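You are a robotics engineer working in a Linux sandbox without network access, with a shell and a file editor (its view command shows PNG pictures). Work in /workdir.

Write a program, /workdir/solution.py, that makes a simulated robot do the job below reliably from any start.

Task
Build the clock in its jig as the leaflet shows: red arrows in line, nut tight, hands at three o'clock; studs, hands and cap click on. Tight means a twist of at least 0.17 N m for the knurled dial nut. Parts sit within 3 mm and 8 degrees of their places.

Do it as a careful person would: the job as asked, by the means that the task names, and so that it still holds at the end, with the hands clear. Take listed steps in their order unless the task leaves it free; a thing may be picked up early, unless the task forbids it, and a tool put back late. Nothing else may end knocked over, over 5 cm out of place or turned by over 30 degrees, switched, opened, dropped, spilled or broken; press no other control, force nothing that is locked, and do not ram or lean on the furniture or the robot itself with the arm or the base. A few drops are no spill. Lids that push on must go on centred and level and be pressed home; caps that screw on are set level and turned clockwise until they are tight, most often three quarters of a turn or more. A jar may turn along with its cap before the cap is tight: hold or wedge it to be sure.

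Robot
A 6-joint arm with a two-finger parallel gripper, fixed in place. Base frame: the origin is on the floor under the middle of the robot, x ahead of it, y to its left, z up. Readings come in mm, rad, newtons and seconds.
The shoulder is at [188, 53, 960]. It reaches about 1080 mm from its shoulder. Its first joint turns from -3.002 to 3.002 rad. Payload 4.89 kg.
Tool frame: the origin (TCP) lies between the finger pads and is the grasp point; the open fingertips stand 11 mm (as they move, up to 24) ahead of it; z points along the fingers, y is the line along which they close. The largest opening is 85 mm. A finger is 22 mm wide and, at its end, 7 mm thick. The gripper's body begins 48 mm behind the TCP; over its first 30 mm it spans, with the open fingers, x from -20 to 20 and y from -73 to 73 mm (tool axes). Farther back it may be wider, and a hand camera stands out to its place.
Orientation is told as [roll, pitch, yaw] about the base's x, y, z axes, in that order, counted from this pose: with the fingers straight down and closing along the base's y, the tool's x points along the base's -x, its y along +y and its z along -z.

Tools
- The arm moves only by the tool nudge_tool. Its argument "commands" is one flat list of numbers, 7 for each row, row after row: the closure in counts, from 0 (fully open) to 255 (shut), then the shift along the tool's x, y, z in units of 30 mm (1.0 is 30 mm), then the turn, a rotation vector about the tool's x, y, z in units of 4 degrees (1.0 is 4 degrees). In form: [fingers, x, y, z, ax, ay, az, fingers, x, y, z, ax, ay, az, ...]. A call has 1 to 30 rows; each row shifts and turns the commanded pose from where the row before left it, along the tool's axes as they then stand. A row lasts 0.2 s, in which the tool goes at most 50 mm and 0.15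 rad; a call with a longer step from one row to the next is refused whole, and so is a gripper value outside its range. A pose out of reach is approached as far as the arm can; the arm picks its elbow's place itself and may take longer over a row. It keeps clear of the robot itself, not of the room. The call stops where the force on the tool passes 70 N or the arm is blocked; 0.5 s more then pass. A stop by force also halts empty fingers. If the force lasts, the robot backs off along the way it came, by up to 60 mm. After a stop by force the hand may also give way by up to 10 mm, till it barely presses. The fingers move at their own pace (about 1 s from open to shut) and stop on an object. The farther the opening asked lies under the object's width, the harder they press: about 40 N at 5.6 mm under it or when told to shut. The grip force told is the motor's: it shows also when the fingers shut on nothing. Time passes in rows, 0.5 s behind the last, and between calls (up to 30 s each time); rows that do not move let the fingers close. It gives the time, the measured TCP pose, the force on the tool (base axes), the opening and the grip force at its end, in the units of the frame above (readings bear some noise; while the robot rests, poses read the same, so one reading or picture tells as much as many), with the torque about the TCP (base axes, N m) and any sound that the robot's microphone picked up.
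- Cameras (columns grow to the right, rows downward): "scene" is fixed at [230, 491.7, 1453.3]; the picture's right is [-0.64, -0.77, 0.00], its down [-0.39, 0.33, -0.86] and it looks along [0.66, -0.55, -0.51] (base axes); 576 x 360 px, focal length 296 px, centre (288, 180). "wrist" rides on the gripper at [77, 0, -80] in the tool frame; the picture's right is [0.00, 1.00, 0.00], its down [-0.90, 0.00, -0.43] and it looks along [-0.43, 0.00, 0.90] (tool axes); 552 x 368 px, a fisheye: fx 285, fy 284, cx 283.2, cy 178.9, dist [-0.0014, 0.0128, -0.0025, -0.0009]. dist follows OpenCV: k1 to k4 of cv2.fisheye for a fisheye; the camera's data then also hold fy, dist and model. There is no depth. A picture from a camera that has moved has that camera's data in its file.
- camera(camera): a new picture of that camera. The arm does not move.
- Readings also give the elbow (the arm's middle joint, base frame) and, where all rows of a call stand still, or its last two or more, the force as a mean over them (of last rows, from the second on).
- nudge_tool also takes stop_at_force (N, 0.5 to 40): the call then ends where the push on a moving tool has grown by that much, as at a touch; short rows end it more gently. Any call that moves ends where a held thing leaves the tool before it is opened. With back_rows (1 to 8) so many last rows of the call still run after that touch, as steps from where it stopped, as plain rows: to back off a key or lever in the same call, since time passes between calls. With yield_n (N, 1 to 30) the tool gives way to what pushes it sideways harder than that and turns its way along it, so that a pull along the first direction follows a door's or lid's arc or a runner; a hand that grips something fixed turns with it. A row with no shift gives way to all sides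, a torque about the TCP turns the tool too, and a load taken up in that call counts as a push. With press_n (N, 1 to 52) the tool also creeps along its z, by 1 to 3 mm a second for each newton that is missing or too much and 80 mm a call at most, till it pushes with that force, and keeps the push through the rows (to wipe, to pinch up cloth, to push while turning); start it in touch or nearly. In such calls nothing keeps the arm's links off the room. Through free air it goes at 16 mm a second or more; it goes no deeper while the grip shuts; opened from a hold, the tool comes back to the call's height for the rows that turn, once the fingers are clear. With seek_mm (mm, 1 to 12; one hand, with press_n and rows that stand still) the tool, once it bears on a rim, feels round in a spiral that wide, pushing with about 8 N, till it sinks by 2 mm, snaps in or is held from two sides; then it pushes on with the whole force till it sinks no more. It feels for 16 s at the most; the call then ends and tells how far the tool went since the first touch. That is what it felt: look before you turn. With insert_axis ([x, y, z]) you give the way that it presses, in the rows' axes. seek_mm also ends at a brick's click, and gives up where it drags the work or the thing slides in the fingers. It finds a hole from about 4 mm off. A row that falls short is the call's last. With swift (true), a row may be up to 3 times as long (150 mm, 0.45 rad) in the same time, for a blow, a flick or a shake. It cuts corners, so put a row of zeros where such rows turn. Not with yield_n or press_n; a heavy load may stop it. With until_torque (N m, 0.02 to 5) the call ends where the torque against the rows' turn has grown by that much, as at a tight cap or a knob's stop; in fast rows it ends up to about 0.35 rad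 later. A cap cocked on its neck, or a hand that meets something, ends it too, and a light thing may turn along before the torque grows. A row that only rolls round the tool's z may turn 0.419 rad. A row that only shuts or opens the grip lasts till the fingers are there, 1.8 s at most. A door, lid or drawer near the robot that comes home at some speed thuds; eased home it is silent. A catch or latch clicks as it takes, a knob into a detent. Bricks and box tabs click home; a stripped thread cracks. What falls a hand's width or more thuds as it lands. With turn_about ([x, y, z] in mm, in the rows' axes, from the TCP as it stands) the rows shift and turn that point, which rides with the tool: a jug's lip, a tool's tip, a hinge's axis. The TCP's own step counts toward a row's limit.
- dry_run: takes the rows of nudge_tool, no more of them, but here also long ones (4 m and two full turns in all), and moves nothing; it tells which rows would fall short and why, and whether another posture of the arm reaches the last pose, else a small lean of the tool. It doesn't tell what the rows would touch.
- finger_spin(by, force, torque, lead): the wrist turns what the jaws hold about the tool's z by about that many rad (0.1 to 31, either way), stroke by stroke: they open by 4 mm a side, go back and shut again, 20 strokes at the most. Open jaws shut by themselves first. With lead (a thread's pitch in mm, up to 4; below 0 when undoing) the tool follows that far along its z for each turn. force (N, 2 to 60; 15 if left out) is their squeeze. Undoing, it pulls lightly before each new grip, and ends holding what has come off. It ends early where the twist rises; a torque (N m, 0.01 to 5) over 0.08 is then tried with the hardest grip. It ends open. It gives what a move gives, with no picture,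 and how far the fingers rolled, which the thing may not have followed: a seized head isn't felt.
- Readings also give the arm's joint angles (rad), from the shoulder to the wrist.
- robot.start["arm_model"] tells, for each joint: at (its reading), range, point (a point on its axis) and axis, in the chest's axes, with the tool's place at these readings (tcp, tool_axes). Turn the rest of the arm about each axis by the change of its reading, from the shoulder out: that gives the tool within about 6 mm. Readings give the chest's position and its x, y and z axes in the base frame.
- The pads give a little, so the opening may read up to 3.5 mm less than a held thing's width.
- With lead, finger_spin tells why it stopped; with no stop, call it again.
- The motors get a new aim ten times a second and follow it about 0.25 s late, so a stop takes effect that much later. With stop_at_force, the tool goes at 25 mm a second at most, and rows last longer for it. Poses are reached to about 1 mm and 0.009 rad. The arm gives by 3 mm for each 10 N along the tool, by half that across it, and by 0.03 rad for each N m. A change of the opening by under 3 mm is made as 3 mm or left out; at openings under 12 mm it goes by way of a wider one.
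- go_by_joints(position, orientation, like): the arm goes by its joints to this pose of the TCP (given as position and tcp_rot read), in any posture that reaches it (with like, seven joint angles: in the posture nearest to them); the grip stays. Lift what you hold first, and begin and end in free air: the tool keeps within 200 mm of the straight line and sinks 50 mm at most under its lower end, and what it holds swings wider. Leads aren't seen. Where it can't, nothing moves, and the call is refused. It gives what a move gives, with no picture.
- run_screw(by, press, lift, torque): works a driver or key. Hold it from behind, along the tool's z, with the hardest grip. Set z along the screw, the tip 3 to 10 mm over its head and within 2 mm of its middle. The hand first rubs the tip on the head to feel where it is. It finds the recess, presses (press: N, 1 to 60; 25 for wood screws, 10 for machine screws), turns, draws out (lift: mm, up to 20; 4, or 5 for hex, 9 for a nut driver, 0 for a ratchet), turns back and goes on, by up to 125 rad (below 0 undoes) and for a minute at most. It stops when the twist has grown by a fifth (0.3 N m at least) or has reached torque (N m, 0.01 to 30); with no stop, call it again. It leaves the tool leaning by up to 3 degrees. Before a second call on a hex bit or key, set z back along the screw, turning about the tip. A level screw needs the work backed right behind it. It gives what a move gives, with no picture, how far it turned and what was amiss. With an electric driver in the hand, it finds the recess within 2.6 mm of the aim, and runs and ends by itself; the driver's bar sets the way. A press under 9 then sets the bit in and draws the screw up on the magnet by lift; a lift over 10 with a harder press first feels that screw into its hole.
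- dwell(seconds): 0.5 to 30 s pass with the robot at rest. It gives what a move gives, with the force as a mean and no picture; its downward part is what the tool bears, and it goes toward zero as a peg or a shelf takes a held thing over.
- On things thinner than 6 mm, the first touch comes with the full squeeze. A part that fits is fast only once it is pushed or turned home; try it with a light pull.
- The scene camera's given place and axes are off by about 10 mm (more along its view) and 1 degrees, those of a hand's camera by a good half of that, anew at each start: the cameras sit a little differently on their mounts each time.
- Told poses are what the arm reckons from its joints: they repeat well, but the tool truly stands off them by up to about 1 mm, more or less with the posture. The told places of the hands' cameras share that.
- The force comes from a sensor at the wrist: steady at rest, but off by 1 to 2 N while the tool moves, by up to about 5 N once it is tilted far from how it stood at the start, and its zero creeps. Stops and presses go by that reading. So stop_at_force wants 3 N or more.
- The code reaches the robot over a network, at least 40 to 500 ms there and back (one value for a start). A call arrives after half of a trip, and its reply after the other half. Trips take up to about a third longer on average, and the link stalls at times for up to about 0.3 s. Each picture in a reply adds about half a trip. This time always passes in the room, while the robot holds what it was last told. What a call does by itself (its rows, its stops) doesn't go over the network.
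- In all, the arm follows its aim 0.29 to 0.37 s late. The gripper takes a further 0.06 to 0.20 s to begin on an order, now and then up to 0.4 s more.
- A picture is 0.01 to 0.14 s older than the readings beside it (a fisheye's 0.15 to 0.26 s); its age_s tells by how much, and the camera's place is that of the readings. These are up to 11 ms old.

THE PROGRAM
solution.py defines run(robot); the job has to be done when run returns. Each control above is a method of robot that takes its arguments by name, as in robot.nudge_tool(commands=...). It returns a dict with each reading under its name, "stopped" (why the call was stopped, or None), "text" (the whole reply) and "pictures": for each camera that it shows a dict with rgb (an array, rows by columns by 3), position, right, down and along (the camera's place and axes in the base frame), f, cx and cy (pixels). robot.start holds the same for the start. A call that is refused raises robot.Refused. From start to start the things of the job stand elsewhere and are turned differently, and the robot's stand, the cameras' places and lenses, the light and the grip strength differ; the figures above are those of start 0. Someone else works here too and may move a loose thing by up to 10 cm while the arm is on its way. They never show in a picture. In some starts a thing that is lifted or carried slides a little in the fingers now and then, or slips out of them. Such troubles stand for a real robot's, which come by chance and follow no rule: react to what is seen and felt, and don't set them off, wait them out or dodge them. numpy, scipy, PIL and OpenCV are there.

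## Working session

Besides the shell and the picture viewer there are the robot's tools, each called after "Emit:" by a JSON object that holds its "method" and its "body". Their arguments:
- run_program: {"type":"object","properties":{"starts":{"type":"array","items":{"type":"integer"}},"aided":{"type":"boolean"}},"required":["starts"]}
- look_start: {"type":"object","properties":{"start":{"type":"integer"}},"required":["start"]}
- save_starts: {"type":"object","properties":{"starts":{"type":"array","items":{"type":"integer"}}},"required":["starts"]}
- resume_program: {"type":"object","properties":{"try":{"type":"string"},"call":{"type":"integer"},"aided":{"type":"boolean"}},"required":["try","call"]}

Start 0 reads:
time: 0.0
position: [366.9, -391.9, 1063.1]
tcp_rot: [0.0, 0.0, 0.002]
ft_force: [0.0, 0.0, 0.0]
torque: [0.0, 0.0, 0.0]
grip_width: 85.3
finger_force: 0.1
joint angles: [-1.178, -0.01, 0.0, 1.787, 1.777, 1.571, -1.18]
elbow: [65.0, 7.0, 1385.0]
chest position: [-0.1, -0.0, 960.0]
chest axes: [[1.0, 0.0004, 0.0], [-0.0004, 1.0, 0.0], [0.0, 0.0, 1.0]]
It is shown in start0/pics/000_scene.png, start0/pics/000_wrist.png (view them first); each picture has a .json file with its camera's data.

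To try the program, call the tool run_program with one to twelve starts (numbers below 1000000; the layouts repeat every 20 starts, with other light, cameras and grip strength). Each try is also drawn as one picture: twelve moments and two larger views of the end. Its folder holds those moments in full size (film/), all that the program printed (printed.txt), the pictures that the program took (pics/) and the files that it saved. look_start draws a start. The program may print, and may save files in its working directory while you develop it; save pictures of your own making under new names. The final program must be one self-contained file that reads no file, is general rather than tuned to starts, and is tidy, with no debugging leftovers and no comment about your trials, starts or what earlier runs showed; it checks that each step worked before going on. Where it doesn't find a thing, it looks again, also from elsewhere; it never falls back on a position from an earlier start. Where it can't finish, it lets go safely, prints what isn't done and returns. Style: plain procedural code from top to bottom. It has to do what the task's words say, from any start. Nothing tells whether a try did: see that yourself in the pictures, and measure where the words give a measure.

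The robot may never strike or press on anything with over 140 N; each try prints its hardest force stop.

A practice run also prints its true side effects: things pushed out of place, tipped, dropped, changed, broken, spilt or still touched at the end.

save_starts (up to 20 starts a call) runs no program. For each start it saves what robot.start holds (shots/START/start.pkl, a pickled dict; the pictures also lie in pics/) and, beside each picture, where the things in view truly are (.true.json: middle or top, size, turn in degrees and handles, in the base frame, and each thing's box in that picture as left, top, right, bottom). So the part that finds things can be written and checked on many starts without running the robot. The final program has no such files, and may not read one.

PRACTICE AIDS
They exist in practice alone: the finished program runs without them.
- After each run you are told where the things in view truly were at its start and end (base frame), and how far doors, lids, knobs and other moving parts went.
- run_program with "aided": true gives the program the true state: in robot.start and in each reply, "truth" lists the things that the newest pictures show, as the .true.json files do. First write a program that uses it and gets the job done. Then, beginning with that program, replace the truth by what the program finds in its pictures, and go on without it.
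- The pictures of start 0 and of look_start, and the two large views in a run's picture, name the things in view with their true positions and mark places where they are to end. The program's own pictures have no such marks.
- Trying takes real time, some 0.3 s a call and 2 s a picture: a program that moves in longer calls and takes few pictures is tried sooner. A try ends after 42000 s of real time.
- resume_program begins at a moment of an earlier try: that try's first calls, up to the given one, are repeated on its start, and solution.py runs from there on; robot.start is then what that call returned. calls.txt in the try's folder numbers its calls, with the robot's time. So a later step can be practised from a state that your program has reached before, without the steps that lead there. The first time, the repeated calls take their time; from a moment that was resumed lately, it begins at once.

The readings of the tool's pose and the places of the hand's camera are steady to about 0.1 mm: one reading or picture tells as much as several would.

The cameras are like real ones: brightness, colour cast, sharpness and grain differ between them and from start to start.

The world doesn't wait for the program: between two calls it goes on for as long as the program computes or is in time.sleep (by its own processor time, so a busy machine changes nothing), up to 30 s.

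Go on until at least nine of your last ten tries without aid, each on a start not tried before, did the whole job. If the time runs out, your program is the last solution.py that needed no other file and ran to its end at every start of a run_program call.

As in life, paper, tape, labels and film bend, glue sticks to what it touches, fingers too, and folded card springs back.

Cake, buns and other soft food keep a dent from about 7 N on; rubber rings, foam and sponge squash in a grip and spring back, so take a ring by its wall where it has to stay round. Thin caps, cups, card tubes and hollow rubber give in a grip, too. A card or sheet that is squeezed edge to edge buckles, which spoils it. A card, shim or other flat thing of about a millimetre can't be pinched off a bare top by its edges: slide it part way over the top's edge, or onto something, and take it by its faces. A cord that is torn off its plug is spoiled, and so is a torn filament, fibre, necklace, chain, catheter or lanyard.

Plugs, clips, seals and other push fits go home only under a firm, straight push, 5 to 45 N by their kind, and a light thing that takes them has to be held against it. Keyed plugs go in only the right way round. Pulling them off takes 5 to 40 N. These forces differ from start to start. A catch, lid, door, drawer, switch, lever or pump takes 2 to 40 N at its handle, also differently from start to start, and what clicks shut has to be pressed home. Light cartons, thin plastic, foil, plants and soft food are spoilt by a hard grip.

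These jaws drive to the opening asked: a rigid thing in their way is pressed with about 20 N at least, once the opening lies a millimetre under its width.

```bash
cd /workdir; ls -laR . | head -50; cat start0/pics/*.json; nproc; free -g
```

```text
.:
total 16
drwxr-xr-x  4 agent agent 4096 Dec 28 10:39 .
drwxr-xr-x 22 root  root  4096 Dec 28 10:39 ..
drwxr-xr-x  2 agent agent 4096 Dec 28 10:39 pics
drwxr-xr-x  3 agent agent 4096 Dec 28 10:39 start0

./pics:
total 8
drwxr-xr-x 2 agent agent 4096 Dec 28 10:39 .
drwxr-xr-x 4 agent agent 4096 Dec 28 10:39 ..

./start0:
total 12
drwxr-xr-x 3 agent agent 4096 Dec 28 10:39 .
drwxr-xr-x 4 agent agent 4096 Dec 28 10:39 ..
drwxr-xr-x 2 agent agent 4096 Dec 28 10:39 pics

./start0/pics:
total 648
drwxr-xr-x 2 agent agent   4096 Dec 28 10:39 .
drwxr-xr-x 3 agent agent   4096 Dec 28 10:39 ..
-rw-r--r-- 1 agent agent    196 Jan  1  1970 000_scene.json
-rw-r--r-- 1 agent agent 344294 Jan  1  1970 000_scene.png
-rw-r--r-- 1 agent agent    272 Jan  1  1970 000_wrist.json
-rw-r--r-- 1 agent agent 297317 Jan  1  1970 000_wrist.png
{"position": [230.0, 491.7, 1453.3], "right": [-0.6397, -0.7686, 0.0], "down": [-0.3908, 0.3252, -0.8611], "along": [0.6618, -0.5509, -0.5084], "f": 296.0, "cx": 288.0, "cy": 180.0, "age_s": 0.04}{"position": [290.5, -391.9, 1143.7], "right": [-0.0026, 1.0, 0.0006], "down": [0.9037, 0.0021, 0.4282], "along": [0.4282, 0.0016, -0.9037], "f": 285.0, "cx": 283.2, "cy": 178.9, "fy": 284.0, "dist": [-0.0014, 0.0128, -0.0025, -0.0009], "model": "fisheye", "age_s": 0.176}2
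               total        used        free      shared  buff/cache   available
Mem:               3           0           3           0           0           3
Swap:              0           0           0
```

View /workdir/start0/pics/000_scene.png

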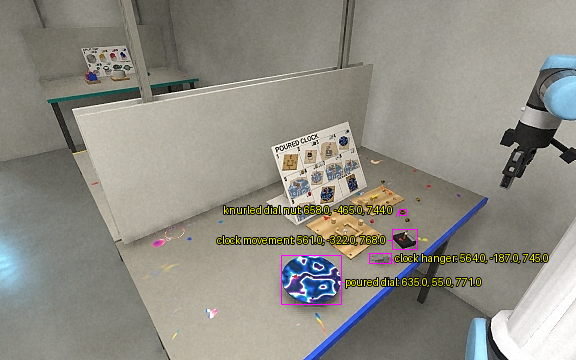

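View /workdir/start0/pics/000_wrist.png

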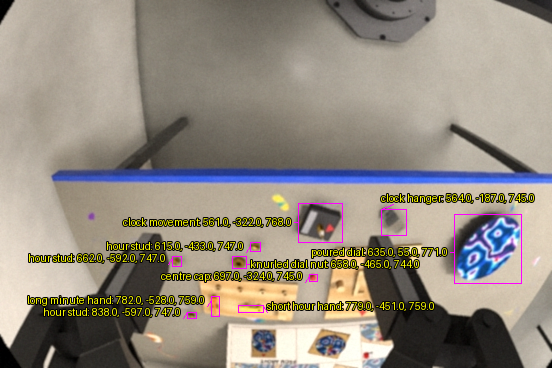

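Emit:
{"method": "save_starts", "body": {"starts": [0,1,2,3,4,5,6,7,8,9,10,11,12,13,14,15,16,17,18,19]}}

```text
shots/0: start.pkl, pics/000_scene.true.json, pics/000_wrist.true.json
shots/1: start.pkl, pics/000_scene.true.json, pics/000_wrist.true.json
shots/2: start.pkl, pics/000_scene.true.json, pics/000_wrist.true.json
shots/3: start.pkl, pics/000_scene.true.json, pics/000_wrist.true.json
shots/4: start.pkl, pics/000_scene.true.json, pics/000_wrist.true.json
shots/5: start.pkl, pics/000_scene.true.json, pics/000_wrist.true.json
shots/6: start.pkl, pics/000_scene.true.json, pics/000_wrist.true.json
shots/7: start.pkl, pics/000_scene.true.json, pics/000_wrist.true.json
shots/8: start.pkl, pics/000_scene.true.json, pics/000_wrist.true.json
shots/9: start.pkl, pics/000_scene.true.json, pics/000_wrist.true.json
shots/10: start.pkl, pics/000_scene.true.json, pics/000_wrist.true.json
shots/11: start.pkl, pics/000_scene.true.json, pics/000_wrist.true.json
shots/12: start.pkl, pics/000_scene.true.json, pics/000_wrist.true.json
shots/13: start.pkl, pics/000_scene.true.json, pics/000_wrist.true.json
shots/14: start.pkl, pics/000_scene.true.json, pics/000_wrist.true.json
shots/15: start.pkl, pics/000_scene.true.json, pics/000_wrist.true.json
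shots/16: start.pkl, pics/000_scene.true.json, pics/000_wrist.true.json
shots/17: start.pkl, pics/000_scene.true.json, pics/000_wrist.true.json
shots/18: start.pkl, pics/000_scene.true.json, pics/000_wrist.true.json
shots/19: start.pkl, pics/000_scene.true.json, pics/000_wrist.true.json
```

```bash
cd /workdir; ls -R shots | head -30; cat shots/0/pics/*.true.json; python -c "
import pickle
d=pickle.load(open('shots/0/start.pkl','rb'))
for k,v in d.items():
    if k!='pictures': print(k,v)
"; python -c "import cv2,scipy,numpy,sys;print(cv2.__version__,scipy.__version__,numpy.__version__,sys.version)"; pip list 2>/dev/null
```

```text
shots:
0
1
10
11
12
13
14
15
16
17
18
19
2
3
4
5
6
7
8
9

shots/0:
pics
start.pkl

shots/0/pics:
000_scene.json
000_scene.png
000_scene.true.json
{"time_s": 0.0, "things": [{"name": "clock movement", "centre": [561.0, -322.0, 768.0], "size": [56.0, 56.0, 57.0], "yaw": -19.0, "tilt": 0, "foot_top_z": [740.0, 797.0], "box": [392, 229, 417, 249]}, {"name": "clock hanger", "centre": [564.0, -187.0, 745.0], "size": [24.0, 64.0, 19.0], "yaw": 133.0, "tilt": 22, "foot_top_z": [724.0, 766.0], "box": [369, 253, 391, 263]}, {"name": "poured dial", "centre": [635.0, 55.0, 771.0], "size": [170.0, 170.0, 6.0], "yaw": -40.0, "tilt": 0, "foot_top_z": [768.0, 774.0], "box": [281, 255, 341, 304]}, {"name": "knurled dial nut", "centre": [658.0, -465.0, 744.0], "size": [24.0, 24.0, 9.0], "yaw": 8.0, "tilt": 0, "foot_top_z": [740.0, 749.0], "box": [399, 209, 406, 215]}, {"name": "hour stud", "centre": [838.0, -597.0, 747.0], "size": [14.0, 14.0, 18.0], "yaw": 72.0, "tilt": 90, "foot_top_z": [740.0, 754.0]}, {"name": "hour stud", "centre": [615.0, -433.0, 747.0], "size": [14.0, 14.0, 18.0], "yaw": 71.0, "tilt": 90, "foot_top_z": [740.0, 754.0]}, {"name": "hour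 stud", "centre": [662.0, -592.0, 747.0], "size": [14.0, 14.0, 18.0], "yaw": 128.0, "tilt": 90, "foot_top_z": [740.0, 754.0]}, {"name": "short hour hand", "centre": [779.0, -451.0, 759.0], "size": [50.0, 13.0, 7.0], "yaw": -95.0, "tilt": 0, "foot_top_z": [756.0, 763.0]}, {"name": "long minute hand", "centre": [782.0, -528.0, 759.0], "size": [13.0, 66.0, 7.0], "yaw": -95.0, "tilt": 0, "foot_top_z": [756.0, 763.0]}, {"name": "centre cap", "centre": [697.0, -324.0, 745.0], "size": [13.0, 13.0, 11.0], "yaw": -40.0, "tilt": 0, "foot_top_z": [740.0, 751.0]}]}{"time_s": 0.0, "things": [{"name": "clock movement", "centre": [561.0, -322.0, 768.0], "size": [56.0, 56.0, 57.0], "yaw": -19.0, "tilt": 0, "foot_top_z": [740.0, 797.0], "box": [298, 203, 342, 242]}, {"name": "clock hanger", "centre": [564.0, -187.0, 745.0], "size": [24.0, 64.0, 19.0], "yaw": 133.0, "tilt": 22, "foot_top_z": [724.0, 766.0], "box": [381, 209, 406, 235]}, {"name": "poured dial", "centre": [635.0, 55.0, 771.0], "size": [170.0, 170.0, 6.0], "yaw": -40.0, "tilt": 0, "foot_top_z": [768.0, 774.0], "box": [454, 214, 521, 283]}, {"name": "knurled dial nut", "centre": [658.0, -465.0, 744.0], "size": [24.0, 24.0, 9.0], "yaw": 8.0, "tilt": 0, "foot_top_z": [740.0, 749.0], "box": [232, 256, 246, 268]}, {"name": "hour stud", "centre": [838.0, -597.0, 747.0], "size": [14.0, 14.0, 18.0], "yaw": 72.0, "tilt": 90, "foot_top_z": [740.0, 754.0], "box": [187, 312, 196, 318]}, {"name": "hour stud", "centre": [615.0, -433.0, 747.0], "size": [14.0, 14.0, 18.0], "yaw": 71.0, "tilt": 90, "foot_top_z": [740.0, 754.0], "box": [250, 242, 260, 251]}, {"name": "hour stud", "centre": [662.0, -592.0, 747.0], "size": [14.0, 14.0, 18.0], "yaw": 128.0, "tilt": 90, "foot_top_z": [740.0, 754.0], "box": [172, 256, 181, 266]}, {"name": "short hour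 hand", "centre": [779.0, -451.0, 759.0], "size": [50.0, 13.0, 7.0], "yaw": -95.0, "tilt": 0, "foot_top_z": [756.0, 763.0], "box": [238, 305, 263, 312]}, {"name": "long minute hand", "centre": [782.0, -528.0, 759.0], "size": [13.0, 66.0, 7.0], "yaw": -95.0, "tilt": 0, "foot_top_z": [756.0, 763.0], "box": [211, 296, 219, 316]}, {"name": "centre cap", "centre": [697.0, -324.0, 745.0], "size": [13.0, 13.0, 11.0], "yaw": -40.0, "tilt": 0, "foot_top_z": [740.0, 751.0], "box": [309, 274, 317, 281]}]}stopped None
text time: 0.0
position: [366.9, -391.9, 1063.1]
tcp_rot: [0.0, 0.0, 0.002]
ft_force: [0.0, 0.0, 0.0]
torque: [0.0, 0.0, 0.0]
grip_width: 85.3
finger_force: 0.1
joint angles: [-1.178, -0.01, 0.0, 1.787, 1.777, 1.571, -1.18]
elbow: [65.0, 7.0, 1385.0]
chest position: [-0.1, -0.0, 960.0]
chest axes: [[1.0, 0.0004, 0.0], [-0.0004, 1.0, 0.0], [0.0, 0.0, 1.0]]
time 0.0
position [366.9, -391.9, 1063.1]
tcp_rot [0.0, 0.0, 0.002]
ft_force [0.0, 0.0, 0.0]
torque [0.0, 0.0, 0.0]
grip_width 85.3
finger_force 0.1
joint angles [-1.178, -0.01, 0.0, 1.787, 1.777, 1.571, -1.18]
elbow [65.0, 7.0, 1385.0]
chest position [-0.1, -0.0, 960.0]
chest axes [[1.0, 0.0004, 0.0], [-0.0004, 1.0, 0.0], [0.0, 0.0, 1.0]]
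arm_model {'at': [-1.1788, -0.01047, 0.0, 1.78704, 1.77709, 1.57167, -1.18072], 'range': [[-2.96706, 2.96706], [-1.65806, 1.95477], [0.0, 0.0], [0.03491, 2.86234], [-1.15192, 4.76475], [-2.96706, 2.96706], [-3.05433, 3.05433]], 'point': [[60.0, 0.0, 0.0], [187.5, 52.7, 0.0], [187.5, 52.7, 0.0], [64.8, 6.8, 425.0], [211.4, -347.9, 344.9], [328.7, -299.3, 344.9], [366.9, -391.8, 244.9]], 'axis': [[0.0, 0.0, 1.0], [0.9242, 0.382, 0.0], [0.0, 0.0, 0.0], [0.9242, 0.382, 0.0], [-0.9242, -0.382, 0.0], [-0.382, 0.9242, -0.0005], [-0.0006, -0.0007, -1.0]], 'slides': [False, False, False, False, False, False, False], 'tcp': [366.8, -391.9, 102.9], 'tool_axes': [[-1.0, -0.0018, 0.0006], [-0.0018, 1.0, -0.0007], [-0.0006, -0.0007, -1.0]]}
4.12.0 1.16.1 2.3.5 3.13.15 (main, Aug  5 2026, 12:25:43) [GCC 15.3.0]
```

```bash
cd /workdir; python -c "
import pickle,json
for s in range(20):
    d=pickle.load(open(f'shots/{s}/start.pkl','rb'))
    print('==',s,d['position'],d['tcp_rot'],d['chest position'],d['chest axes'][0],d['joint angles'], d['pictures']['scene']['position'], d['pictures']['scene']['along'], d['pictures']['wrist']['f'], d['pictures']['wrist']['rgb'].shape)
    t=json.load(open(f'shots/{s}/pics/000_wrist.true.json'))
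    for x in t['things']: print('   ',x['name'],x['centre'],x['size'],x['yaw'],x['tilt'],x['foot_top_z'], [k for k in x if k not in ('name','centre','size','yaw','tilt','foot_top_z','box')])
"

```

```text
== 0 [366.9, -391.9, 1063.1] [0.0, 0.0, 0.002] [-0.1, -0.0, 960.0] [1.0, 0.0004, 0.0] [-1.178, -0.01, 0.0, 1.787, 1.777, 1.571, -1.18] [ 230.   491.7 1453.3] [ 0.6618 -0.5509 -0.5084] 285.0 (368, 552, 3)
    clock movement [561.0, -322.0, 768.0] [56.0, 56.0, 57.0] -19.0 0 [740.0, 797.0] []
    clock hanger [564.0, -187.0, 745.0] [24.0, 64.0, 19.0] 133.0 22 [724.0, 766.0] []
    poured dial [635.0, 55.0, 771.0] [170.0, 170.0, 6.0] -40.0 0 [768.0, 774.0] []
    knurled dial nut [658.0, -465.0, 744.0] [24.0, 24.0, 9.0] 8.0 0 [740.0, 749.0] []
    hour stud [838.0, -597.0, 747.0] [14.0, 14.0, 18.0] 72.0 90 [740.0, 754.0] []
    hour stud [615.0, -433.0, 747.0] [14.0, 14.0, 18.0] 71.0 90 [740.0, 754.0] []
    hour stud [662.0, -592.0, 747.0] [14.0, 14.0, 18.0] 128.0 90 [740.0, 754.0] []
    short hour hand [779.0, -451.0, 759.0] [50.0, 13.0, 7.0] -95.0 0 [756.0, 763.0] []
    long minute hand [782.0, -528.0, 759.0] [13.0, 66.0, 7.0] -95.0 0 [756.0, 763.0] []
    centre cap [697.0, -324.0, 745.0] [13.0, 13.0, 11.0] -40.0 0 [740.0, 751.0] []
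== 1 [557.6, 179.6, 1005.7] [0.002, 0.0, 0.0] [-0.0, 0.0, 960.0] [1.0, 0.0, 0.0] [0.089, 0.103, 0.0, 1.82, 1.923, 1.569, 0.089] [ 229.  -641.9 1288. ] [ 0.5947  0.5404 -0.5952] 285.0 (368, 552, 3)
    clock movement [760.0, -594.0, 768.0] [56.0, 56.0, 57.0] -70.0 0 [740.0, 797.0] []
    clock hanger [541.0, -78.0, 745.0] [24.0, 64.0, 19.0] -89.0 23 [724.0, 766.0] []
    poured dial [607.0, 122.0, 771.0] [170.0, 170.0, 6.0] -35.0 0 [768.0, 774.0] []
    knurled dial nut [485.0, -372.0, 744.0] [24.0, 24.0, 9.0] -44.0 0 [740.0, 749.0] []
    twelve stud [596.0, -408.0, 747.0] [14.0, 14.0, 18.0] -139.0 90 [740.0, 754.0] []
    hour stud [705.0, -100.0, 755.0] [14.0, 14.0, 18.0] -102.0 90 [748.0, 762.0] []
    hour stud [805.0, -453.0, 747.0] [14.0, 14.0, 18.0] 22.0 90 [740.0, 754.0] []
    hour stud [575.0, -354.0, 747.0] [14.0, 14.0, 18.0] 137.0 90 [740.0, 754.0] []
    short hour hand [711.0, -385.0, 759.0] [50.0, 13.0, 7.0] -89.0 0 [756.0, 763.0] []
    long minute hand [721.0, -461.0, 759.0] [13.0, 66.0, 7.0] -89.0 0 [756.0, 763.0] []
    centre cap [795.0, -331.0, 745.0] [13.0, 13.0, 11.0] -49.0 0 [740.0, 751.0] []
== 2 [391.4, -461.8, 987.6] [0.0, 0.0, 0.002] [-0.1, -0.1, 960.0] [1.0, 0.0004, 0.0] [-1.187, 0.209, 0.0, 1.742, 1.951, 1.571, -1.189] [ 407.1  641.7 1450.5] [ 0.4679 -0.5508 -0.6912] 285.0 (368, 552, 3)
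    clock movement [415.0, -221.0, 768.0] [56.0, 56.0, 57.0] 162.0 0 [740.0, 797.0] []
    clock hanger [454.0, -463.0, 745.0] [24.0, 64.0, 19.0] 25.0 22 [724.0, 766.0] []
    poured dial [514.0, 147.0, 771.0] [170.0, 170.0, 6.0] -78.0 0 [768.0, 774.0] []
    knurled dial nut [398.0, -431.0, 744.0] [24.0, 24.0, 9.0] 0.0 0 [740.0, 749.0] []
    hour stud [546.0, -451.0, 755.0] [14.0, 14.0, 18.0] 39.0 90 [748.0, 762.0] []
    hour stud [688.0, -450.0, 747.0] [14.0, 14.0, 18.0] 38.0 90 [740.0, 754.0] []
    short hour hand [598.0, -447.0, 759.0] [50.0, 13.0, 7.0] -90.0 0 [756.0, 763.0] []
    long minute hand [607.0, -523.0, 759.0] [13.0, 66.0, 7.0] -90.0 0 [756.0, 763.0] []
    centre cap [455.0, -366.0, 745.0] [13.0, 13.0, 11.0] 20.0 0 [740.0, 751.0] []
    clock parts board [588.0, -453.0, 753.0] [200.0, 124.0, 26.0] -90.0 0 [740.0, 766.0] []
== 3 [228.6, -465.4, 1088.1] [0.0, 0.0, 0.0] [-0.0, -0.0, 959.9] [1.0, 0.0, 0.0] [-1.497, -0.028, 0.0, 1.738, 1.71, 1.571, -1.497] [  61.2  493.  1289.8] [ 0.7441 -0.467  -0.4778] 285.0 (368, 552, 3)
    clock movement [610.0, -612.0, 768.0] [56.0, 56.0, 57.0] 122.0 0 [740.0, 797.0] []
    clock hanger [846.0, -298.0, 745.0] [24.0, 64.0, 19.0] -26.0 22 [724.0, 766.0] []
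    poured dial [750.0, 60.0, 771.0] [170.0, 170.0, 6.0] -30.0 0 [768.0, 774.0] []
    knurled dial nut [647.0, -378.0, 744.0] [24.0, 24.0, 9.0] -80.0 0 [740.0, 749.0] []
    hour stud [691.0, -641.0, 747.0] [14.0, 14.0, 18.0] -17.0 90 [740.0, 754.0] []
    hour stud [644.0, -473.0, 747.0] [14.0, 14.0, 18.0] -130.0 90 [740.0, 754.0] []
    short hour hand [815.0, -507.0, 759.0] [50.0, 13.0, 7.0] -81.0 0 [756.0, 763.0] []
    long minute hand [835.0, -581.0, 759.0] [13.0, 66.0, 7.0] -81.0 0 [756.0, 763.0] []
== 4 [622.7, 64.6, 984.3] [0.0, 0.0, 0.0] [0.1, -0.1, 960.1] [1.0, 0.0004, 0.0] [-0.124, 0.209, 0.0, 1.752, 1.962, 1.571, -0.124] [  61.5  641.9 1291.7] [ 0.7664 -0.5379 -0.3511] 285.0 (368, 552, 3)
    clock movement [511.0, -461.0, 768.0] [56.0, 56.0, 57.0] 24.0 0 [740.0, 797.0] []
    clock hanger [571.0, -373.0, 745.0] [24.0, 64.0, 19.0] 47.0 22 [724.0, 766.0] []
    poured dial [611.0, 129.0, 771.0] [170.0, 170.0, 6.0] -77.0 0 [768.0, 774.0] []
    knurled dial nut [765.0, -262.0, 744.0] [24.0, 24.0, 9.0] -157.0 0 [740.0, 749.0] []
    twelve stud [740.0, -542.0, 747.0] [14.0, 14.0, 18.0] -178.0 90 [740.0, 754.0] []
    hour stud [610.0, -307.0, 747.0] [14.0, 14.0, 18.0] 100.0 90 [740.0, 754.0] []
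    hour stud [518.0, -270.0, 747.0] [14.0, 14.0, 18.0] -112.0 90 [740.0, 754.0] []
    hour stud [648.0, -499.0, 747.0] [14.0, 14.0, 18.0] -24.0 90 [738.0, 755.0] []
    short hour hand [745.0, -398.0, 759.0] [50.0, 13.0, 7.0] -79.0 0 [756.0, 763.0] []
    long minute hand [768.0, -471.0, 759.0] [13.0, 66.0, 7.0] -79.0 0 [756.0, 763.0] []
    centre cap [564.0, -307.0, 745.0] [13.0, 13.0, 11.0] -155.0 0 [740.0, 751.0] []
    dial rest [611.0, 129.0, 754.0] [96.0, 96.0, 28.0] -102.0 0 [740.0, 768.0] []
== 5 [417.6, -172.7, 985.8] [-0.002, 0.0, 0.0] [-0.1, 0.0, 960.0] [1.0, 0.0004, 0.0] [-0.792, -0.211, 0.0, 2.169, 1.958, 1.573, -0.792] [  63.9 -499.2 1291.2] [ 0.9219  0.0492 -0.3843] 285.0 (368, 552, 3)
    clock movement [767.0, -68.0, 768.0] [56.0, 56.0, 57.0] 96.0 0 [740.0, 797.0] []
    clock hanger [467.0, -304.0, 749.0] [24.0, 64.0, 19.0] -166.0 34 [725.0, 774.0] []
    poured dial [483.0, 153.0, 771.0] [170.0, 170.0, 6.0] -52.0 0 [768.0, 774.0] []
    knurled dial nut [447.0, -321.0, 744.0] [24.0, 24.0, 9.0] 38.0 0 [740.0, 749.0] []
    twelve stud [620.0, -492.0, 747.0] [14.0, 14.0, 18.0] 85.0 90 [740.0, 754.0] []
    hour stud [649.0, 73.0, 747.0] [14.0, 14.0, 18.0] 43.0 90 [740.0, 754.0] []
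    hour stud [471.0, -411.0, 747.0] [14.0, 14.0, 18.0] -159.0 90 [740.0, 754.0] []
    short hour hand [626.0, -315.0, 759.0] [50.0, 13.0, 7.0] -119.0 0 [756.0, 763.0] []
    long minute hand [596.0, -386.0, 759.0] [13.0, 66.0, 7.0] -119.0 0 [756.0, 763.0] []
    centre cap [418.0, -70.0, 745.0] [13.0, 13.0, 11.0] -95.0 0 [740.0, 751.0] []
    clock parts board [614.0, -315.0, 753.0] [200.0, 124.0, 26.0] -119.0 0 [740.0, 766.0] []
== 6 [572.4, -38.3, 1068.5] [0.0, 0.0, 0.0] [-0.0, 0.0, 959.9] [1.0, 0.0, 0.0] [-0.339, 0.026, 0.0, 1.735, 1.763, 1.571, -0.339] [  62.4 -502.3 1302.6] [ 0.818  -0.1546 -0.554 ] 285.0 (368, 552, 3)
    clock movement [796.0, -300.0, 768.0] [56.0, 56.0, 57.0] -67.0 0 [740.0, 797.0] []
    clock hanger [839.0, -387.0, 753.0] [24.0, 64.0, 19.0] -174.0 24 [731.0, 775.0] []
    poured dial [685.0, 58.0, 771.0] [170.0, 170.0, 6.0] -81.0 0 [768.0, 774.0] []
    knurled dial nut [603.0, -209.0, 744.0] [24.0, 24.0, 9.0] -109.0 0 [740.0, 749.0] []
    twelve stud [828.0, -123.0, 755.0] [14.0, 14.0, 18.0] 177.0 90 [748.0, 762.0] []
    hour stud [836.0, -172.0, 755.0] [14.0, 14.0, 18.0] 147.0 90 [748.0, 762.0] []
    hour stud [744.0, -103.0, 755.0] [14.0, 14.0, 18.0] 145.0 90 [748.0, 762.0] []
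    hour stud [733.0, -311.0, 747.0] [14.0, 14.0, 18.0] 127.0 90 [740.0, 754.0] []
    short hour hand [799.0, -452.0, 759.0] [50.0, 13.0, 7.0] -91.0 0 [756.0, 763.0] []
    long minute hand [806.0, -529.0, 759.0] [13.0, 66.0, 7.0] -91.0 0 [756.0, 763.0] []
    centre cap [632.0, -314.0, 746.0] [13.0, 13.0, 11.0] -31.0 0 [740.0, 751.0] []
== 7 [442.8, -346.2, 1013.0] [0.0, 0.0, 0.0] [-0.0, 0.1, 959.9] [1.0, 0.0, 0.0] [-0.998, 0.066, 0.0, 1.84, 1.906, 1.571, -0.998] [  51.6  639.3 1450.4] [ 0.104  -0.7075 -0.699 ] 285.0 (368, 552, 3)
    clock movement [654.0, -523.0, 768.0] [56.0, 56.0, 57.0] 28.0 0 [740.0, 797.0] []
    clock hanger [699.0, -126.0, 760.0] [24.0, 64.0, 19.0] 7.0 7 [747.0, 773.0] []
    poured dial [716.0, 87.0, 771.0] [170.0, 170.0, 6.0] -84.0 0 [768.0, 774.0] []
    knurled dial nut [653.0, -328.0, 744.0] [24.0, 24.0, 9.0] -168.0 0 [740.0, 749.0] []
    twelve stud [721.0, -355.0, 747.0] [14.0, 14.0, 18.0] 148.0 90 [740.0, 754.0] []
    hour stud [793.0, -216.0, 755.0] [14.0, 14.0, 18.0] -122.0 90 [748.0, 762.0] []
    hour stud [658.0, -212.0, 755.0] [14.0, 14.0, 18.0] 123.0 90 [748.0, 762.0] []
    hour stud [676.0, -319.0, 747.0] [14.0, 14.0, 18.0] 127.0 90 [740.0, 754.0] []
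    short hour hand [803.0, -506.0, 759.0] [50.0, 13.0, 7.0] -74.0 0 [756.0, 763.0] []
    long minute hand [832.0, -577.0, 759.0] [13.0, 66.0, 7.0] -74.0 0 [756.0, 763.0] []
    centre cap [516.0, -531.0, 745.0] [13.0, 13.0, 11.0] 12.0 0 [740.0, 751.0] []
== 8 [549.1, -48.7, 1032.4] [0.0, 0.0, 0.002] [0.0, 0.2, 959.9] [1.0, 0.0, 0.0] [-0.375, -0.007, 0.0, 1.866, 1.857, 1.571, -0.377] [  64.4 -649.8 1296.6] [ 0.9566  0.0179 -0.2908] 285.0 (368, 552, 3)
    clock movement [557.0, -130.0, 768.0] [56.0, 56.0, 57.0] 140.0 0 [740.0, 797.0] []
    clock hanger [619.0, -400.0, 745.0] [24.0, 64.0, 19.0] -24.0 22 [724.0, 766.0] []
    poured dial [704.0, 254.0, 771.0] [170.0, 170.0, 6.0] -40.0 0 [768.0, 774.0] []
    knurled dial nut [576.0, -291.0, 744.0] [24.0, 24.0, 9.0] 99.0 0 [740.0, 749.0] []
    twelve stud [673.0, -316.0, 747.0] [14.0, 14.0, 18.0] -133.0 90 [740.0, 754.0] []
    hour stud [516.0, -242.0, 747.0] [14.0, 14.0, 18.0] -174.0 90 [740.0, 754.0] []
    hour stud [659.0, -88.0, 755.0] [14.0, 14.0, 18.0] 157.0 90 [748.0, 762.0] []
    hour stud [594.0, -310.0, 747.0] [14.0, 14.0, 18.0] -42.0 90 [740.0, 754.0] []
    short hour hand [820.0, -364.0, 759.0] [50.0, 13.0, 7.0] -106.0 0 [756.0, 763.0] []
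    long minute hand [808.0, -439.0, 759.0] [13.0, 66.0, 7.0] -106.0 0 [756.0, 763.0] []
    centre cap [748.0, -188.0, 746.0] [13.0, 13.0, 11.0] -178.0 0 [740.0, 751.0] []
    dial rest [704.0, 254.0, 754.0] [96.0, 96.0, 28.0] -65.0 0 [740.0, 768.0] []
== 9 [564.5, -183.8, 1056.1] [0.0, 0.0, 0.002] [-0.1, 0.1, 960.1] [1.0, 0.0004, 0.0] [-0.602, 0.087, 0.0, 1.702, 1.789, 1.571, -0.602] [  60.9 -643.5 1448.8] [ 0.7237  0.4271 -0.5421] 285.0 (368, 552, 3)
    clock movement [604.0, -450.0, 768.0] [56.0, 56.0, 57.0] 92.0 0 [740.0, 797.0] []
    clock hanger [601.0, -220.0, 745.0] [24.0, 64.0, 19.0] -131.0 22 [724.0, 766.0] []
    poured dial [650.0, 39.0, 771.0] [170.0, 170.0, 6.0] -55.0 0 [768.0, 774.0] []
    knurled dial nut [693.0, -330.0, 744.0] [24.0, 24.0, 9.0] 173.0 0 [740.0, 749.0] []
    twelve stud [636.0, -528.0, 747.0] [14.0, 14.0, 18.0] 68.0 90 [740.0, 754.0] []
    hour stud [867.0, -156.0, 755.0] [14.0, 14.0, 18.0] 96.0 90 [748.0, 762.0] []
    hour stud [643.0, -367.0, 747.0] [14.0, 14.0, 18.0] 38.0 90 [740.0, 754.0] []
    hour stud [584.0, -318.0, 747.0] [14.0, 14.0, 18.0] -42.0 90 [740.0, 754.0] []
    short hour hand [817.0, -425.0, 759.0] [50.0, 13.0, 7.0] -82.0 0 [756.0, 763.0] []
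    long minute hand [836.0, -499.0, 759.0] [13.0, 66.0, 7.0] -82.0 0 [756.0, 763.0] []
    centre cap [705.0, -470.0, 746.0] [13.0, 13.0, 11.0] 170.0 0 [740.0, 751.0] []
== 10 [560.9, 1.2, 1047.6] [0.0, -0.001, -0.002] [0.0, 0.1, 960.1] [1.0, 0.0, 0.0] [-0.269, 0.005, 0.0, 1.812, 1.819, 1.571, -0.267] [ 402.7  635.6 1289.8] [ 0.1617 -0.8829 -0.4409] 285.0 (368, 552, 3)
    clock movement [474.0, -530.0, 768.0] [56.0, 56.0, 57.0] -70.0 0 [740.0, 797.0] []
    clock hanger [639.0, -280.0, 745.0] [24.0, 64.0, 19.0] -37.0 22 [724.0, 766.0] []
    poured dial [481.0, 37.0, 771.0] [170.0, 170.0, 6.0] -34.0 0 [768.0, 774.0] []
    knurled dial nut [429.0, -182.0, 744.0] [24.0, 24.0, 9.0] 78.0 0 [740.0, 749.0] []
    twelve stud [424.0, -325.0, 747.0] [14.0, 14.0, 18.0] -114.0 90 [740.0, 754.0] []
    hour stud [648.0, -558.0, 747.0] [14.0, 14.0, 18.0] 123.0 90 [740.0, 754.0] []
    hour stud [709.0, -396.0, 747.0] [14.0, 14.0, 18.0] -50.0 90 [740.0, 754.0] []
    hour stud [414.0, -379.0, 747.0] [14.0, 14.0, 18.0] 147.0 90 [740.0, 754.0] []
    short hour hand [610.0, -418.0, 759.0] [50.0, 13.0, 7.0] -87.0 0 [756.0, 763.0] []
    long minute hand [622.0, -494.0, 759.0] [13.0, 66.0, 7.0] -87.0 0 [756.0, 763.0] []
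    centre cap [506.0, -356.0, 745.0] [13.0, 13.0, 11.0] -109.0 0 [740.0, 751.0] []
    dial rest [481.0, 37.0, 754.0] [96.0, 96.0, 28.0] -59.0 0 [740.0, 768.0] []
    clock leaflet [848.0, -54.0, 873.0] [420.0, 193.0, 265.0] -100.0 0 [740.0, 1005.0] []
== 11 [310.5, -559.5, 1032.4] [0.002, 0.002, 0.002] [-0.1, -0.1, 960.2] [1.0, 0.0, 0.0] [-1.37, 0.281, 0.0, 1.531, 1.81, 1.573, -1.372] [ 232.   485.  1289.7] [ 0.5345 -0.6744 -0.5094] 285.0 (368, 552, 3)
    clock movement [556.0, -327.0, 768.0] [56.0, 56.0, 57.0] 96.0 0 [740.0, 797.0] []
    clock hanger [512.0, -478.0, 745.0] [24.0, 64.0, 19.0] 59.0 22 [724.0, 766.0] []
    poured dial [732.0, 32.0, 771.0] [170.0, 170.0, 6.0] -102.0 0 [768.0, 774.0] []
    knurled dial nut [620.0, -444.0, 744.0] [24.0, 24.0, 9.0] 161.0 0 [740.0, 749.0] []
    twelve stud [667.0, -645.0, 747.0] [14.0, 14.0, 18.0] 154.0 90 [740.0, 754.0] []
    hour stud [480.0, -367.0, 747.0] [14.0, 14.0, 18.0] -92.0 90 [740.0, 754.0] []
    hour stud [821.0, -357.0, 747.0] [14.0, 14.0, 18.0] -59.0 90 [740.0, 754.0] []
    short hour hand [740.0, -439.0, 759.0] [50.0, 13.0, 7.0] -89.0 0 [756.0, 763.0] []
    long minute hand [750.0, -515.0, 759.0] [13.0, 66.0, 7.0] -89.0 0 [756.0, 763.0] []
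    centre cap [557.0, -95.0, 746.0] [13.0, 13.0, 11.0] -85.0 0 [740.0, 751.0] []
== 12 [279.5, -440.1, 1018.3] [-0.001, 0.0, 0.0] [-0.1, 0.1, 960.1] [1.0, 0.0004, 0.0] [-1.384, 0.003, 0.0, 1.892, 1.895, 1.571, -1.384] [ 399.3  636.4 1294.6] [-0.0469 -0.9038 -0.4253] 285.0 (368, 552, 3)
    clock movement [663.0, -535.0, 768.0] [56.0, 56.0, 57.0] -92.0 0 [740.0, 797.0] []
    clock hanger [585.0, -325.0, 745.0] [24.0, 64.0, 19.0] 115.0 22 [724.0, 766.0] []
    poured dial [654.0, 18.0, 771.0] [170.0, 170.0, 6.0] -37.0 0 [768.0, 774.0] []
    knurled dial nut [529.0, -394.0, 744.0] [24.0, 24.0, 9.0] -27.0 0 [740.0, 749.0] []
    twelve stud [658.0, -253.0, 755.0] [14.0, 14.0, 18.0] 102.0 90 [748.0, 762.0] []
    hour stud [862.0, -231.0, 747.0] [14.0, 14.0, 18.0] -121.0 90 [740.0, 754.0] []
    hour stud [608.0, -453.0, 747.0] [14.0, 14.0, 18.0] 131.0 90 [740.0, 754.0] []
    short hour hand [839.0, -410.0, 759.0] [50.0, 13.0, 7.0] -83.0 0 [756.0, 763.0] []
    long minute hand [857.0, -484.0, 759.0] [13.0, 66.0, 7.0] -83.0 0 [756.0, 763.0] []
    centre cap [726.0, -381.0, 745.0] [13.0, 13.0, 11.0] 147.0 0 [740.0, 751.0] []
== 13 [535.0, 12.5, 985.8] [0.0, 0.0, 0.0] [0.0, -0.2, 960.1] [1.0, 0.0004, 0.0] [-0.26, -0.009, 0.0, 1.991, 1.983, 1.571, -0.26] [  62.6 -649.4 1288.7] [ 0.8343  0.0372 -0.5501] 285.0 (368, 552, 3)
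    clock movement [640.0, -326.0, 768.0] [56.0, 56.0, 57.0] 26.0 0 [740.0, 797.0] []
    clock hanger [936.0, -609.0, 745.0] [24.0, 64.0, 19.0] 84.0 22 [724.0, 766.0] []
    poured dial [776.0, 47.0, 771.0] [170.0, 170.0, 6.0] -89.0 0 [768.0, 774.0] []
    knurled dial nut [562.0, -454.0, 744.0] [24.0, 24.0, 9.0] -12.0 0 [740.0, 749.0] []
    twelve stud [792.0, -427.0, 747.0] [14.0, 14.0, 18.0] -5.0 90 [738.0, 755.0] []
    hour stud [601.0, -206.0, 747.0] [14.0, 14.0, 18.0] 15.0 90 [740.0, 754.0] []
    hour stud [706.0, -637.0, 747.0] [14.0, 14.0, 18.0] -168.0 90 [740.0, 754.0] []
    short hour hand [731.0, -491.0, 759.0] [50.0, 13.0, 7.0] -76.0 0 [756.0, 763.0] []
    long minute hand [758.0, -562.0, 759.0] [13.0, 66.0, 7.0] -76.0 0 [756.0, 763.0] []
    centre cap [549.0, -562.0, 746.0] [13.0, 13.0, 11.0] -67.0 0 [740.0, 751.0] []
    dial rest [776.0, 47.0, 754.0] [96.0, 96.0, 28.0] -114.0 0 [740.0, 768.0] []
== 14 [557.4, 52.7, 1020.2] [0.002, 0.002, -0.002] [-0.0, 0.1, 959.8] [1.0, 0.0, 0.0] [-0.166, 0.024, 0.0, 1.864, 1.887, 1.571, -0.164] [  63.  -495.6 1292.4] [ 0.8042  0.2724 -0.5283] 285.0 (368, 552, 3)
    clock movement [453.0, -355.0, 768.0] [56.0, 56.0, 57.0] 49.0 0 [740.0, 797.0] []
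    clock hanger [730.0, -90.0, 753.0] [24.0, 64.0, 19.0] -20.0 22 [732.0, 774.0] []
    poured dial [499.0, 113.0, 771.0] [170.0, 170.0, 6.0] -97.0 0 [768.0, 774.0] []
    knurled dial nut [526.0, -209.0, 744.0] [24.0, 24.0, 9.0] 63.0 0 [740.0, 749.0] []
    twelve stud [603.0, -50.0, 755.0] [14.0, 14.0, 18.0] 118.0 90 [748.0, 762.0] []
    hour stud [667.0, -152.0, 755.0] [14.0, 14.0, 18.0] 172.0 90 [748.0, 762.0] []
    hour stud [658.0, -528.0, 747.0] [14.0, 14.0, 18.0] -32.0 90 [740.0, 754.0] []
    hour stud [439.0, -488.0, 747.0] [14.0, 14.0, 18.0] -32.0 90 [740.0, 754.0] []
    short hour hand [609.0, -363.0, 759.0] [50.0, 13.0, 7.0] -90.0 0 [756.0, 763.0] []
    long minute hand [618.0, -439.0, 759.0] [13.0, 66.0, 7.0] -90.0 0 [756.0, 763.0] []
    centre cap [716.0, -290.0, 745.0] [13.0, 13.0, 11.0] 76.0 0 [740.0, 751.0] []
    dial rest [499.0, 113.0, 754.0] [96.0, 96.0, 28.0] -122.0 0 [740.0, 768.0] []
    clock leaflet [896.0, -164.0, 873.0] [420.0, 193.0, 265.0] -97.0 0 [740.0, 1005.0] []
== 15 [456.6, -19.3, 1020.7] [0.0, 0.0, 0.002] [0.0, 0.1, 960.0] [1.0, 0.0004, 0.0] [-0.393, -0.243, 0.0, 2.098, 1.855, 1.571, -0.394] [ 228.3 -492.6 1286.7] [ 0.5451  0.4938 -0.6775] 285.0 (368, 552, 3)
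    clock movement [555.0, -306.0, 768.0] [56.0, 56.0, 57.0] 83.0 0 [740.0, 797.0] []
    clock hanger [575.0, -510.0, 745.0] [24.0, 64.0, 19.0] -123.0 22 [724.0, 766.0] []
    poured dial [661.0, -22.0, 771.0] [170.0, 170.0, 6.0] -38.0 0 [768.0, 774.0] []
    knurled dial nut [554.0, -437.0, 744.0] [24.0, 24.0, 9.0] 84.0 0 [740.0, 749.0] []
    twelve stud [605.0, -583.0, 747.0] [14.0, 14.0, 18.0] 147.0 90 [740.0, 754.0] []
    hour stud [841.0, -143.0, 747.0] [14.0, 14.0, 18.0] 138.0 90 [740.0, 754.0] []
    hour stud [849.0, -631.0, 747.0] [14.0, 14.0, 18.0] 152.0 90 [740.0, 754.0] []
    hour stud [581.0, -650.0, 747.0] [14.0, 14.0, 18.0] -102.0 90 [740.0, 754.0] []
    short hour hand [792.0, -479.0, 759.0] [50.0, 13.0, 7.0] -72.0 0 [756.0, 763.0] []
    long minute hand [824.0, -548.0, 759.0] [13.0, 66.0, 7.0] -72.0 0 [756.0, 763.0] []
    centre cap [595.0, -381.0, 746.0] [13.0, 13.0, 11.0] -74.0 0 [740.0, 751.0] []
== 16 [493.1, -337.0, 1048.8] [0.0, 0.0, 0.0] [-0.1, -0.0, 960.1] [1.0, 0.0, 0.0] [-0.908, 0.12, 0.0, 1.684, 1.805, 1.571, -0.908] [  59.9  641.6 1449.4] [ 0.6571 -0.5589 -0.5058] 285.0 (368, 552, 3)
    clock movement [567.0, -262.0, 768.0] [56.0, 56.0, 57.0] 147.0 0 [740.0, 797.0] []
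    clock hanger [527.0, -86.0, 751.0] [24.0, 64.0, 19.0] -98.0 33 [726.0, 776.0] []
    poured dial [704.0, 139.0, 771.0] [170.0, 170.0, 6.0] -50.0 0 [768.0, 774.0] []
    knurled dial nut [600.0, -377.0, 744.0] [24.0, 24.0, 9.0] -159.0 0 [740.0, 749.0] []
    twelve stud [469.0, -408.0, 747.0] [14.0, 14.0, 18.0] 49.0 90 [740.0, 754.0] []
    hour stud [656.0, -16.0, 755.0] [14.0, 14.0, 18.0] -52.0 93 [746.0, 764.0] []
    hour stud [664.0, -509.0, 747.0] [14.0, 14.0, 18.0] 95.0 90 [740.0, 754.0] []
    hour stud [614.0, -42.0, 755.0] [14.0, 14.0, 18.0] 23.0 90 [748.0, 762.0] []
    short hour hand [758.0, -344.0, 759.0] [50.0, 13.0, 7.0] -98.0 0 [756.0, 763.0] []
    long minute hand [756.0, -421.0, 759.0] [13.0, 66.0, 7.0] -98.0 0 [756.0, 763.0] []
    centre cap [471.0, -331.0, 746.0] [13.0, 13.0, 11.0] 162.0 0 [740.0, 751.0] []
    clock parts board [747.0, -349.0, 753.0] [200.0, 124.0, 26.0] -98.0 0 [740.0, 766.0] []
== 17 [192.1, -585.1, 997.3] [0.0, 0.0, 0.0] [0.2, -0.2, 960.1] [1.0, 0.0004, 0.0] [-1.574, 0.274, 0.0, 1.635, 1.908, 1.571, -1.574] [ 402.8  640.  1450. ] [ 0.1869 -0.6585 -0.729 ] 285.0 (368, 552, 3)
    clock movement [619.0, -327.0, 768.0] [56.0, 56.0, 57.0] -111.0 0 [740.0, 797.0] []
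    clock hanger [600.0, -490.0, 745.0] [24.0, 64.0, 19.0] 57.0 22 [724.0, 766.0] []
    poured dial [631.0, 1.0, 771.0] [170.0, 170.0, 6.0] -31.0 0 [768.0, 774.0] []
    knurled dial nut [478.0, -455.0, 744.0] [24.0, 24.0, 9.0] -115.0 0 [740.0, 749.0] []
    twelve stud [588.0, -564.0, 747.0] [14.0, 14.0, 18.0] -57.0 90 [740.0, 754.0] []
    hour stud [708.0, -628.0, 747.0] [14.0, 14.0, 18.0] 36.0 90 [740.0, 754.0] []
    hour stud [494.0, -254.0, 747.0] [14.0, 14.0, 18.0] 51.0 90 [740.0, 754.0] []
    long minute hand [755.0, -554.0, 759.0] [13.0, 66.0, 7.0] -92.0 0 [756.0, 763.0] []
    centre cap [466.0, -597.0, 746.0] [13.0, 13.0, 11.0] 173.0 0 [740.0, 751.0] []
== 18 [486.5, -56.3, 1023.5] [0.0, 0.0, 0.0] [0.0, -0.0, 960.1] [1.0, 0.0004, 0.0] [-0.449, -0.155, 0.0, 2.023, 1.866, 1.571, -0.449] [ 227.8 -497.1 1444.4] [ 0.5119  0.1941 -0.8368] 285.0 (368, 552, 3)
    clock movement [613.0, -584.0, 768.0] [56.0, 56.0, 57.0] -81.0 0 [740.0, 797.0] []
    clock hanger [862.0, -311.0, 745.0] [24.0, 64.0, 19.0] -9.0 22 [724.0, 766.0] []
    poured dial [683.0, 120.0, 771.0] [170.0, 170.0, 6.0] -32.0 0 [768.0, 774.0] []
    knurled dial nut [668.0, -267.0, 744.0] [24.0, 24.0, 9.0] 160.0 0 [740.0, 749.0] []
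    twelve stud [600.0, -434.0, 747.0] [14.0, 14.0, 18.0] -63.0 90 [740.0, 754.0] []
    hour stud [554.0, -427.0, 747.0] [14.0, 14.0, 18.0] -118.0 90 [740.0, 754.0] []
    hour stud [725.0, -600.0, 747.0] [14.0, 14.0, 18.0] -115.0 90 [740.0, 754.0] []
    hour stud [715.0, -164.0, 755.0] [14.0, 14.0, 18.0] -117.0 90 [748.0, 762.0] []
    short hour hand [758.0, -418.0, 759.0] [50.0, 13.0, 7.0] -104.0 0 [756.0, 763.0] []
    long minute hand [748.0, -494.0, 759.0] [13.0, 66.0, 7.0] -104.0 0 [756.0, 763.0] []
== 19 [441.2, -198.2, 1008.7] [-0.002, 0.002, 0.002] [-0.0, -0.1, 960.0] [1.0, 0.0004, 0.0] [-0.796, -0.145, 0.0, 2.053, 1.908, 1.573, -0.798] [ 228.4 -644.3 1285.8] [ 0.5525  0.3817 -0.7409] 285.0 (368, 552, 3)
    clock movement [472.0, -210.0, 768.0] [56.0, 56.0, 57.0] 174.0 0 [740.0, 797.0] []
    clock hanger [468.0, -560.0, 745.0] [24.0, 64.0, 19.0] 109.0 22 [724.0, 766.0] []
    poured dial [561.0, 2.0, 771.0] [170.0, 170.0, 6.0] -36.0 0 [768.0, 774.0] []
    knurled dial nut [514.0, -416.0, 744.0] [24.0, 24.0, 9.0] -160.0 0 [740.0, 749.0] []
    twelve stud [759.0, -343.0, 747.0] [14.0, 14.0, 18.0] -86.0 90 [740.0, 754.0] []
    hour stud [800.0, -151.0, 747.0] [14.0, 14.0, 18.0] -31.0 90 [738.0, 755.0] []
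    hour stud [568.0, -350.0, 747.0] [14.0, 14.0, 18.0] -176.0 90 [740.0, 754.0] []
    hour stud [704.0, -355.0, 747.0] [14.0, 14.0, 18.0] -31.0 90 [740.0, 754.0] []
    short hour hand [667.0, -494.0, 759.0] [50.0, 13.0, 7.0] -100.0 0 [756.0, 763.0] []
    long minute hand [662.0, -571.0, 759.0] [13.0, 66.0, 7.0] -100.0 0 [756.0, 763.0] []
    centre cap [511.0, -328.0, 746.0] [13.0, 13.0, 11.0] 31.0 0 [740.0, 751.0] []
```

```bash
cd /workdir; mkdir -p v; python -c "
import cv2,numpy as np
for cam in ['scene','wrist']:
  for k in range(2):
    ims=[cv2.imread(f'shots/{s}/pics/000_{cam}.png') for s in range(k*9,k*9+9)]
    cv2.imwrite(f'v/{cam}{k}.png',np.vstack([np.hstack(ims[i*3:i*3+3]) for i in range(3)]))
"

```

```text
(no output)
```

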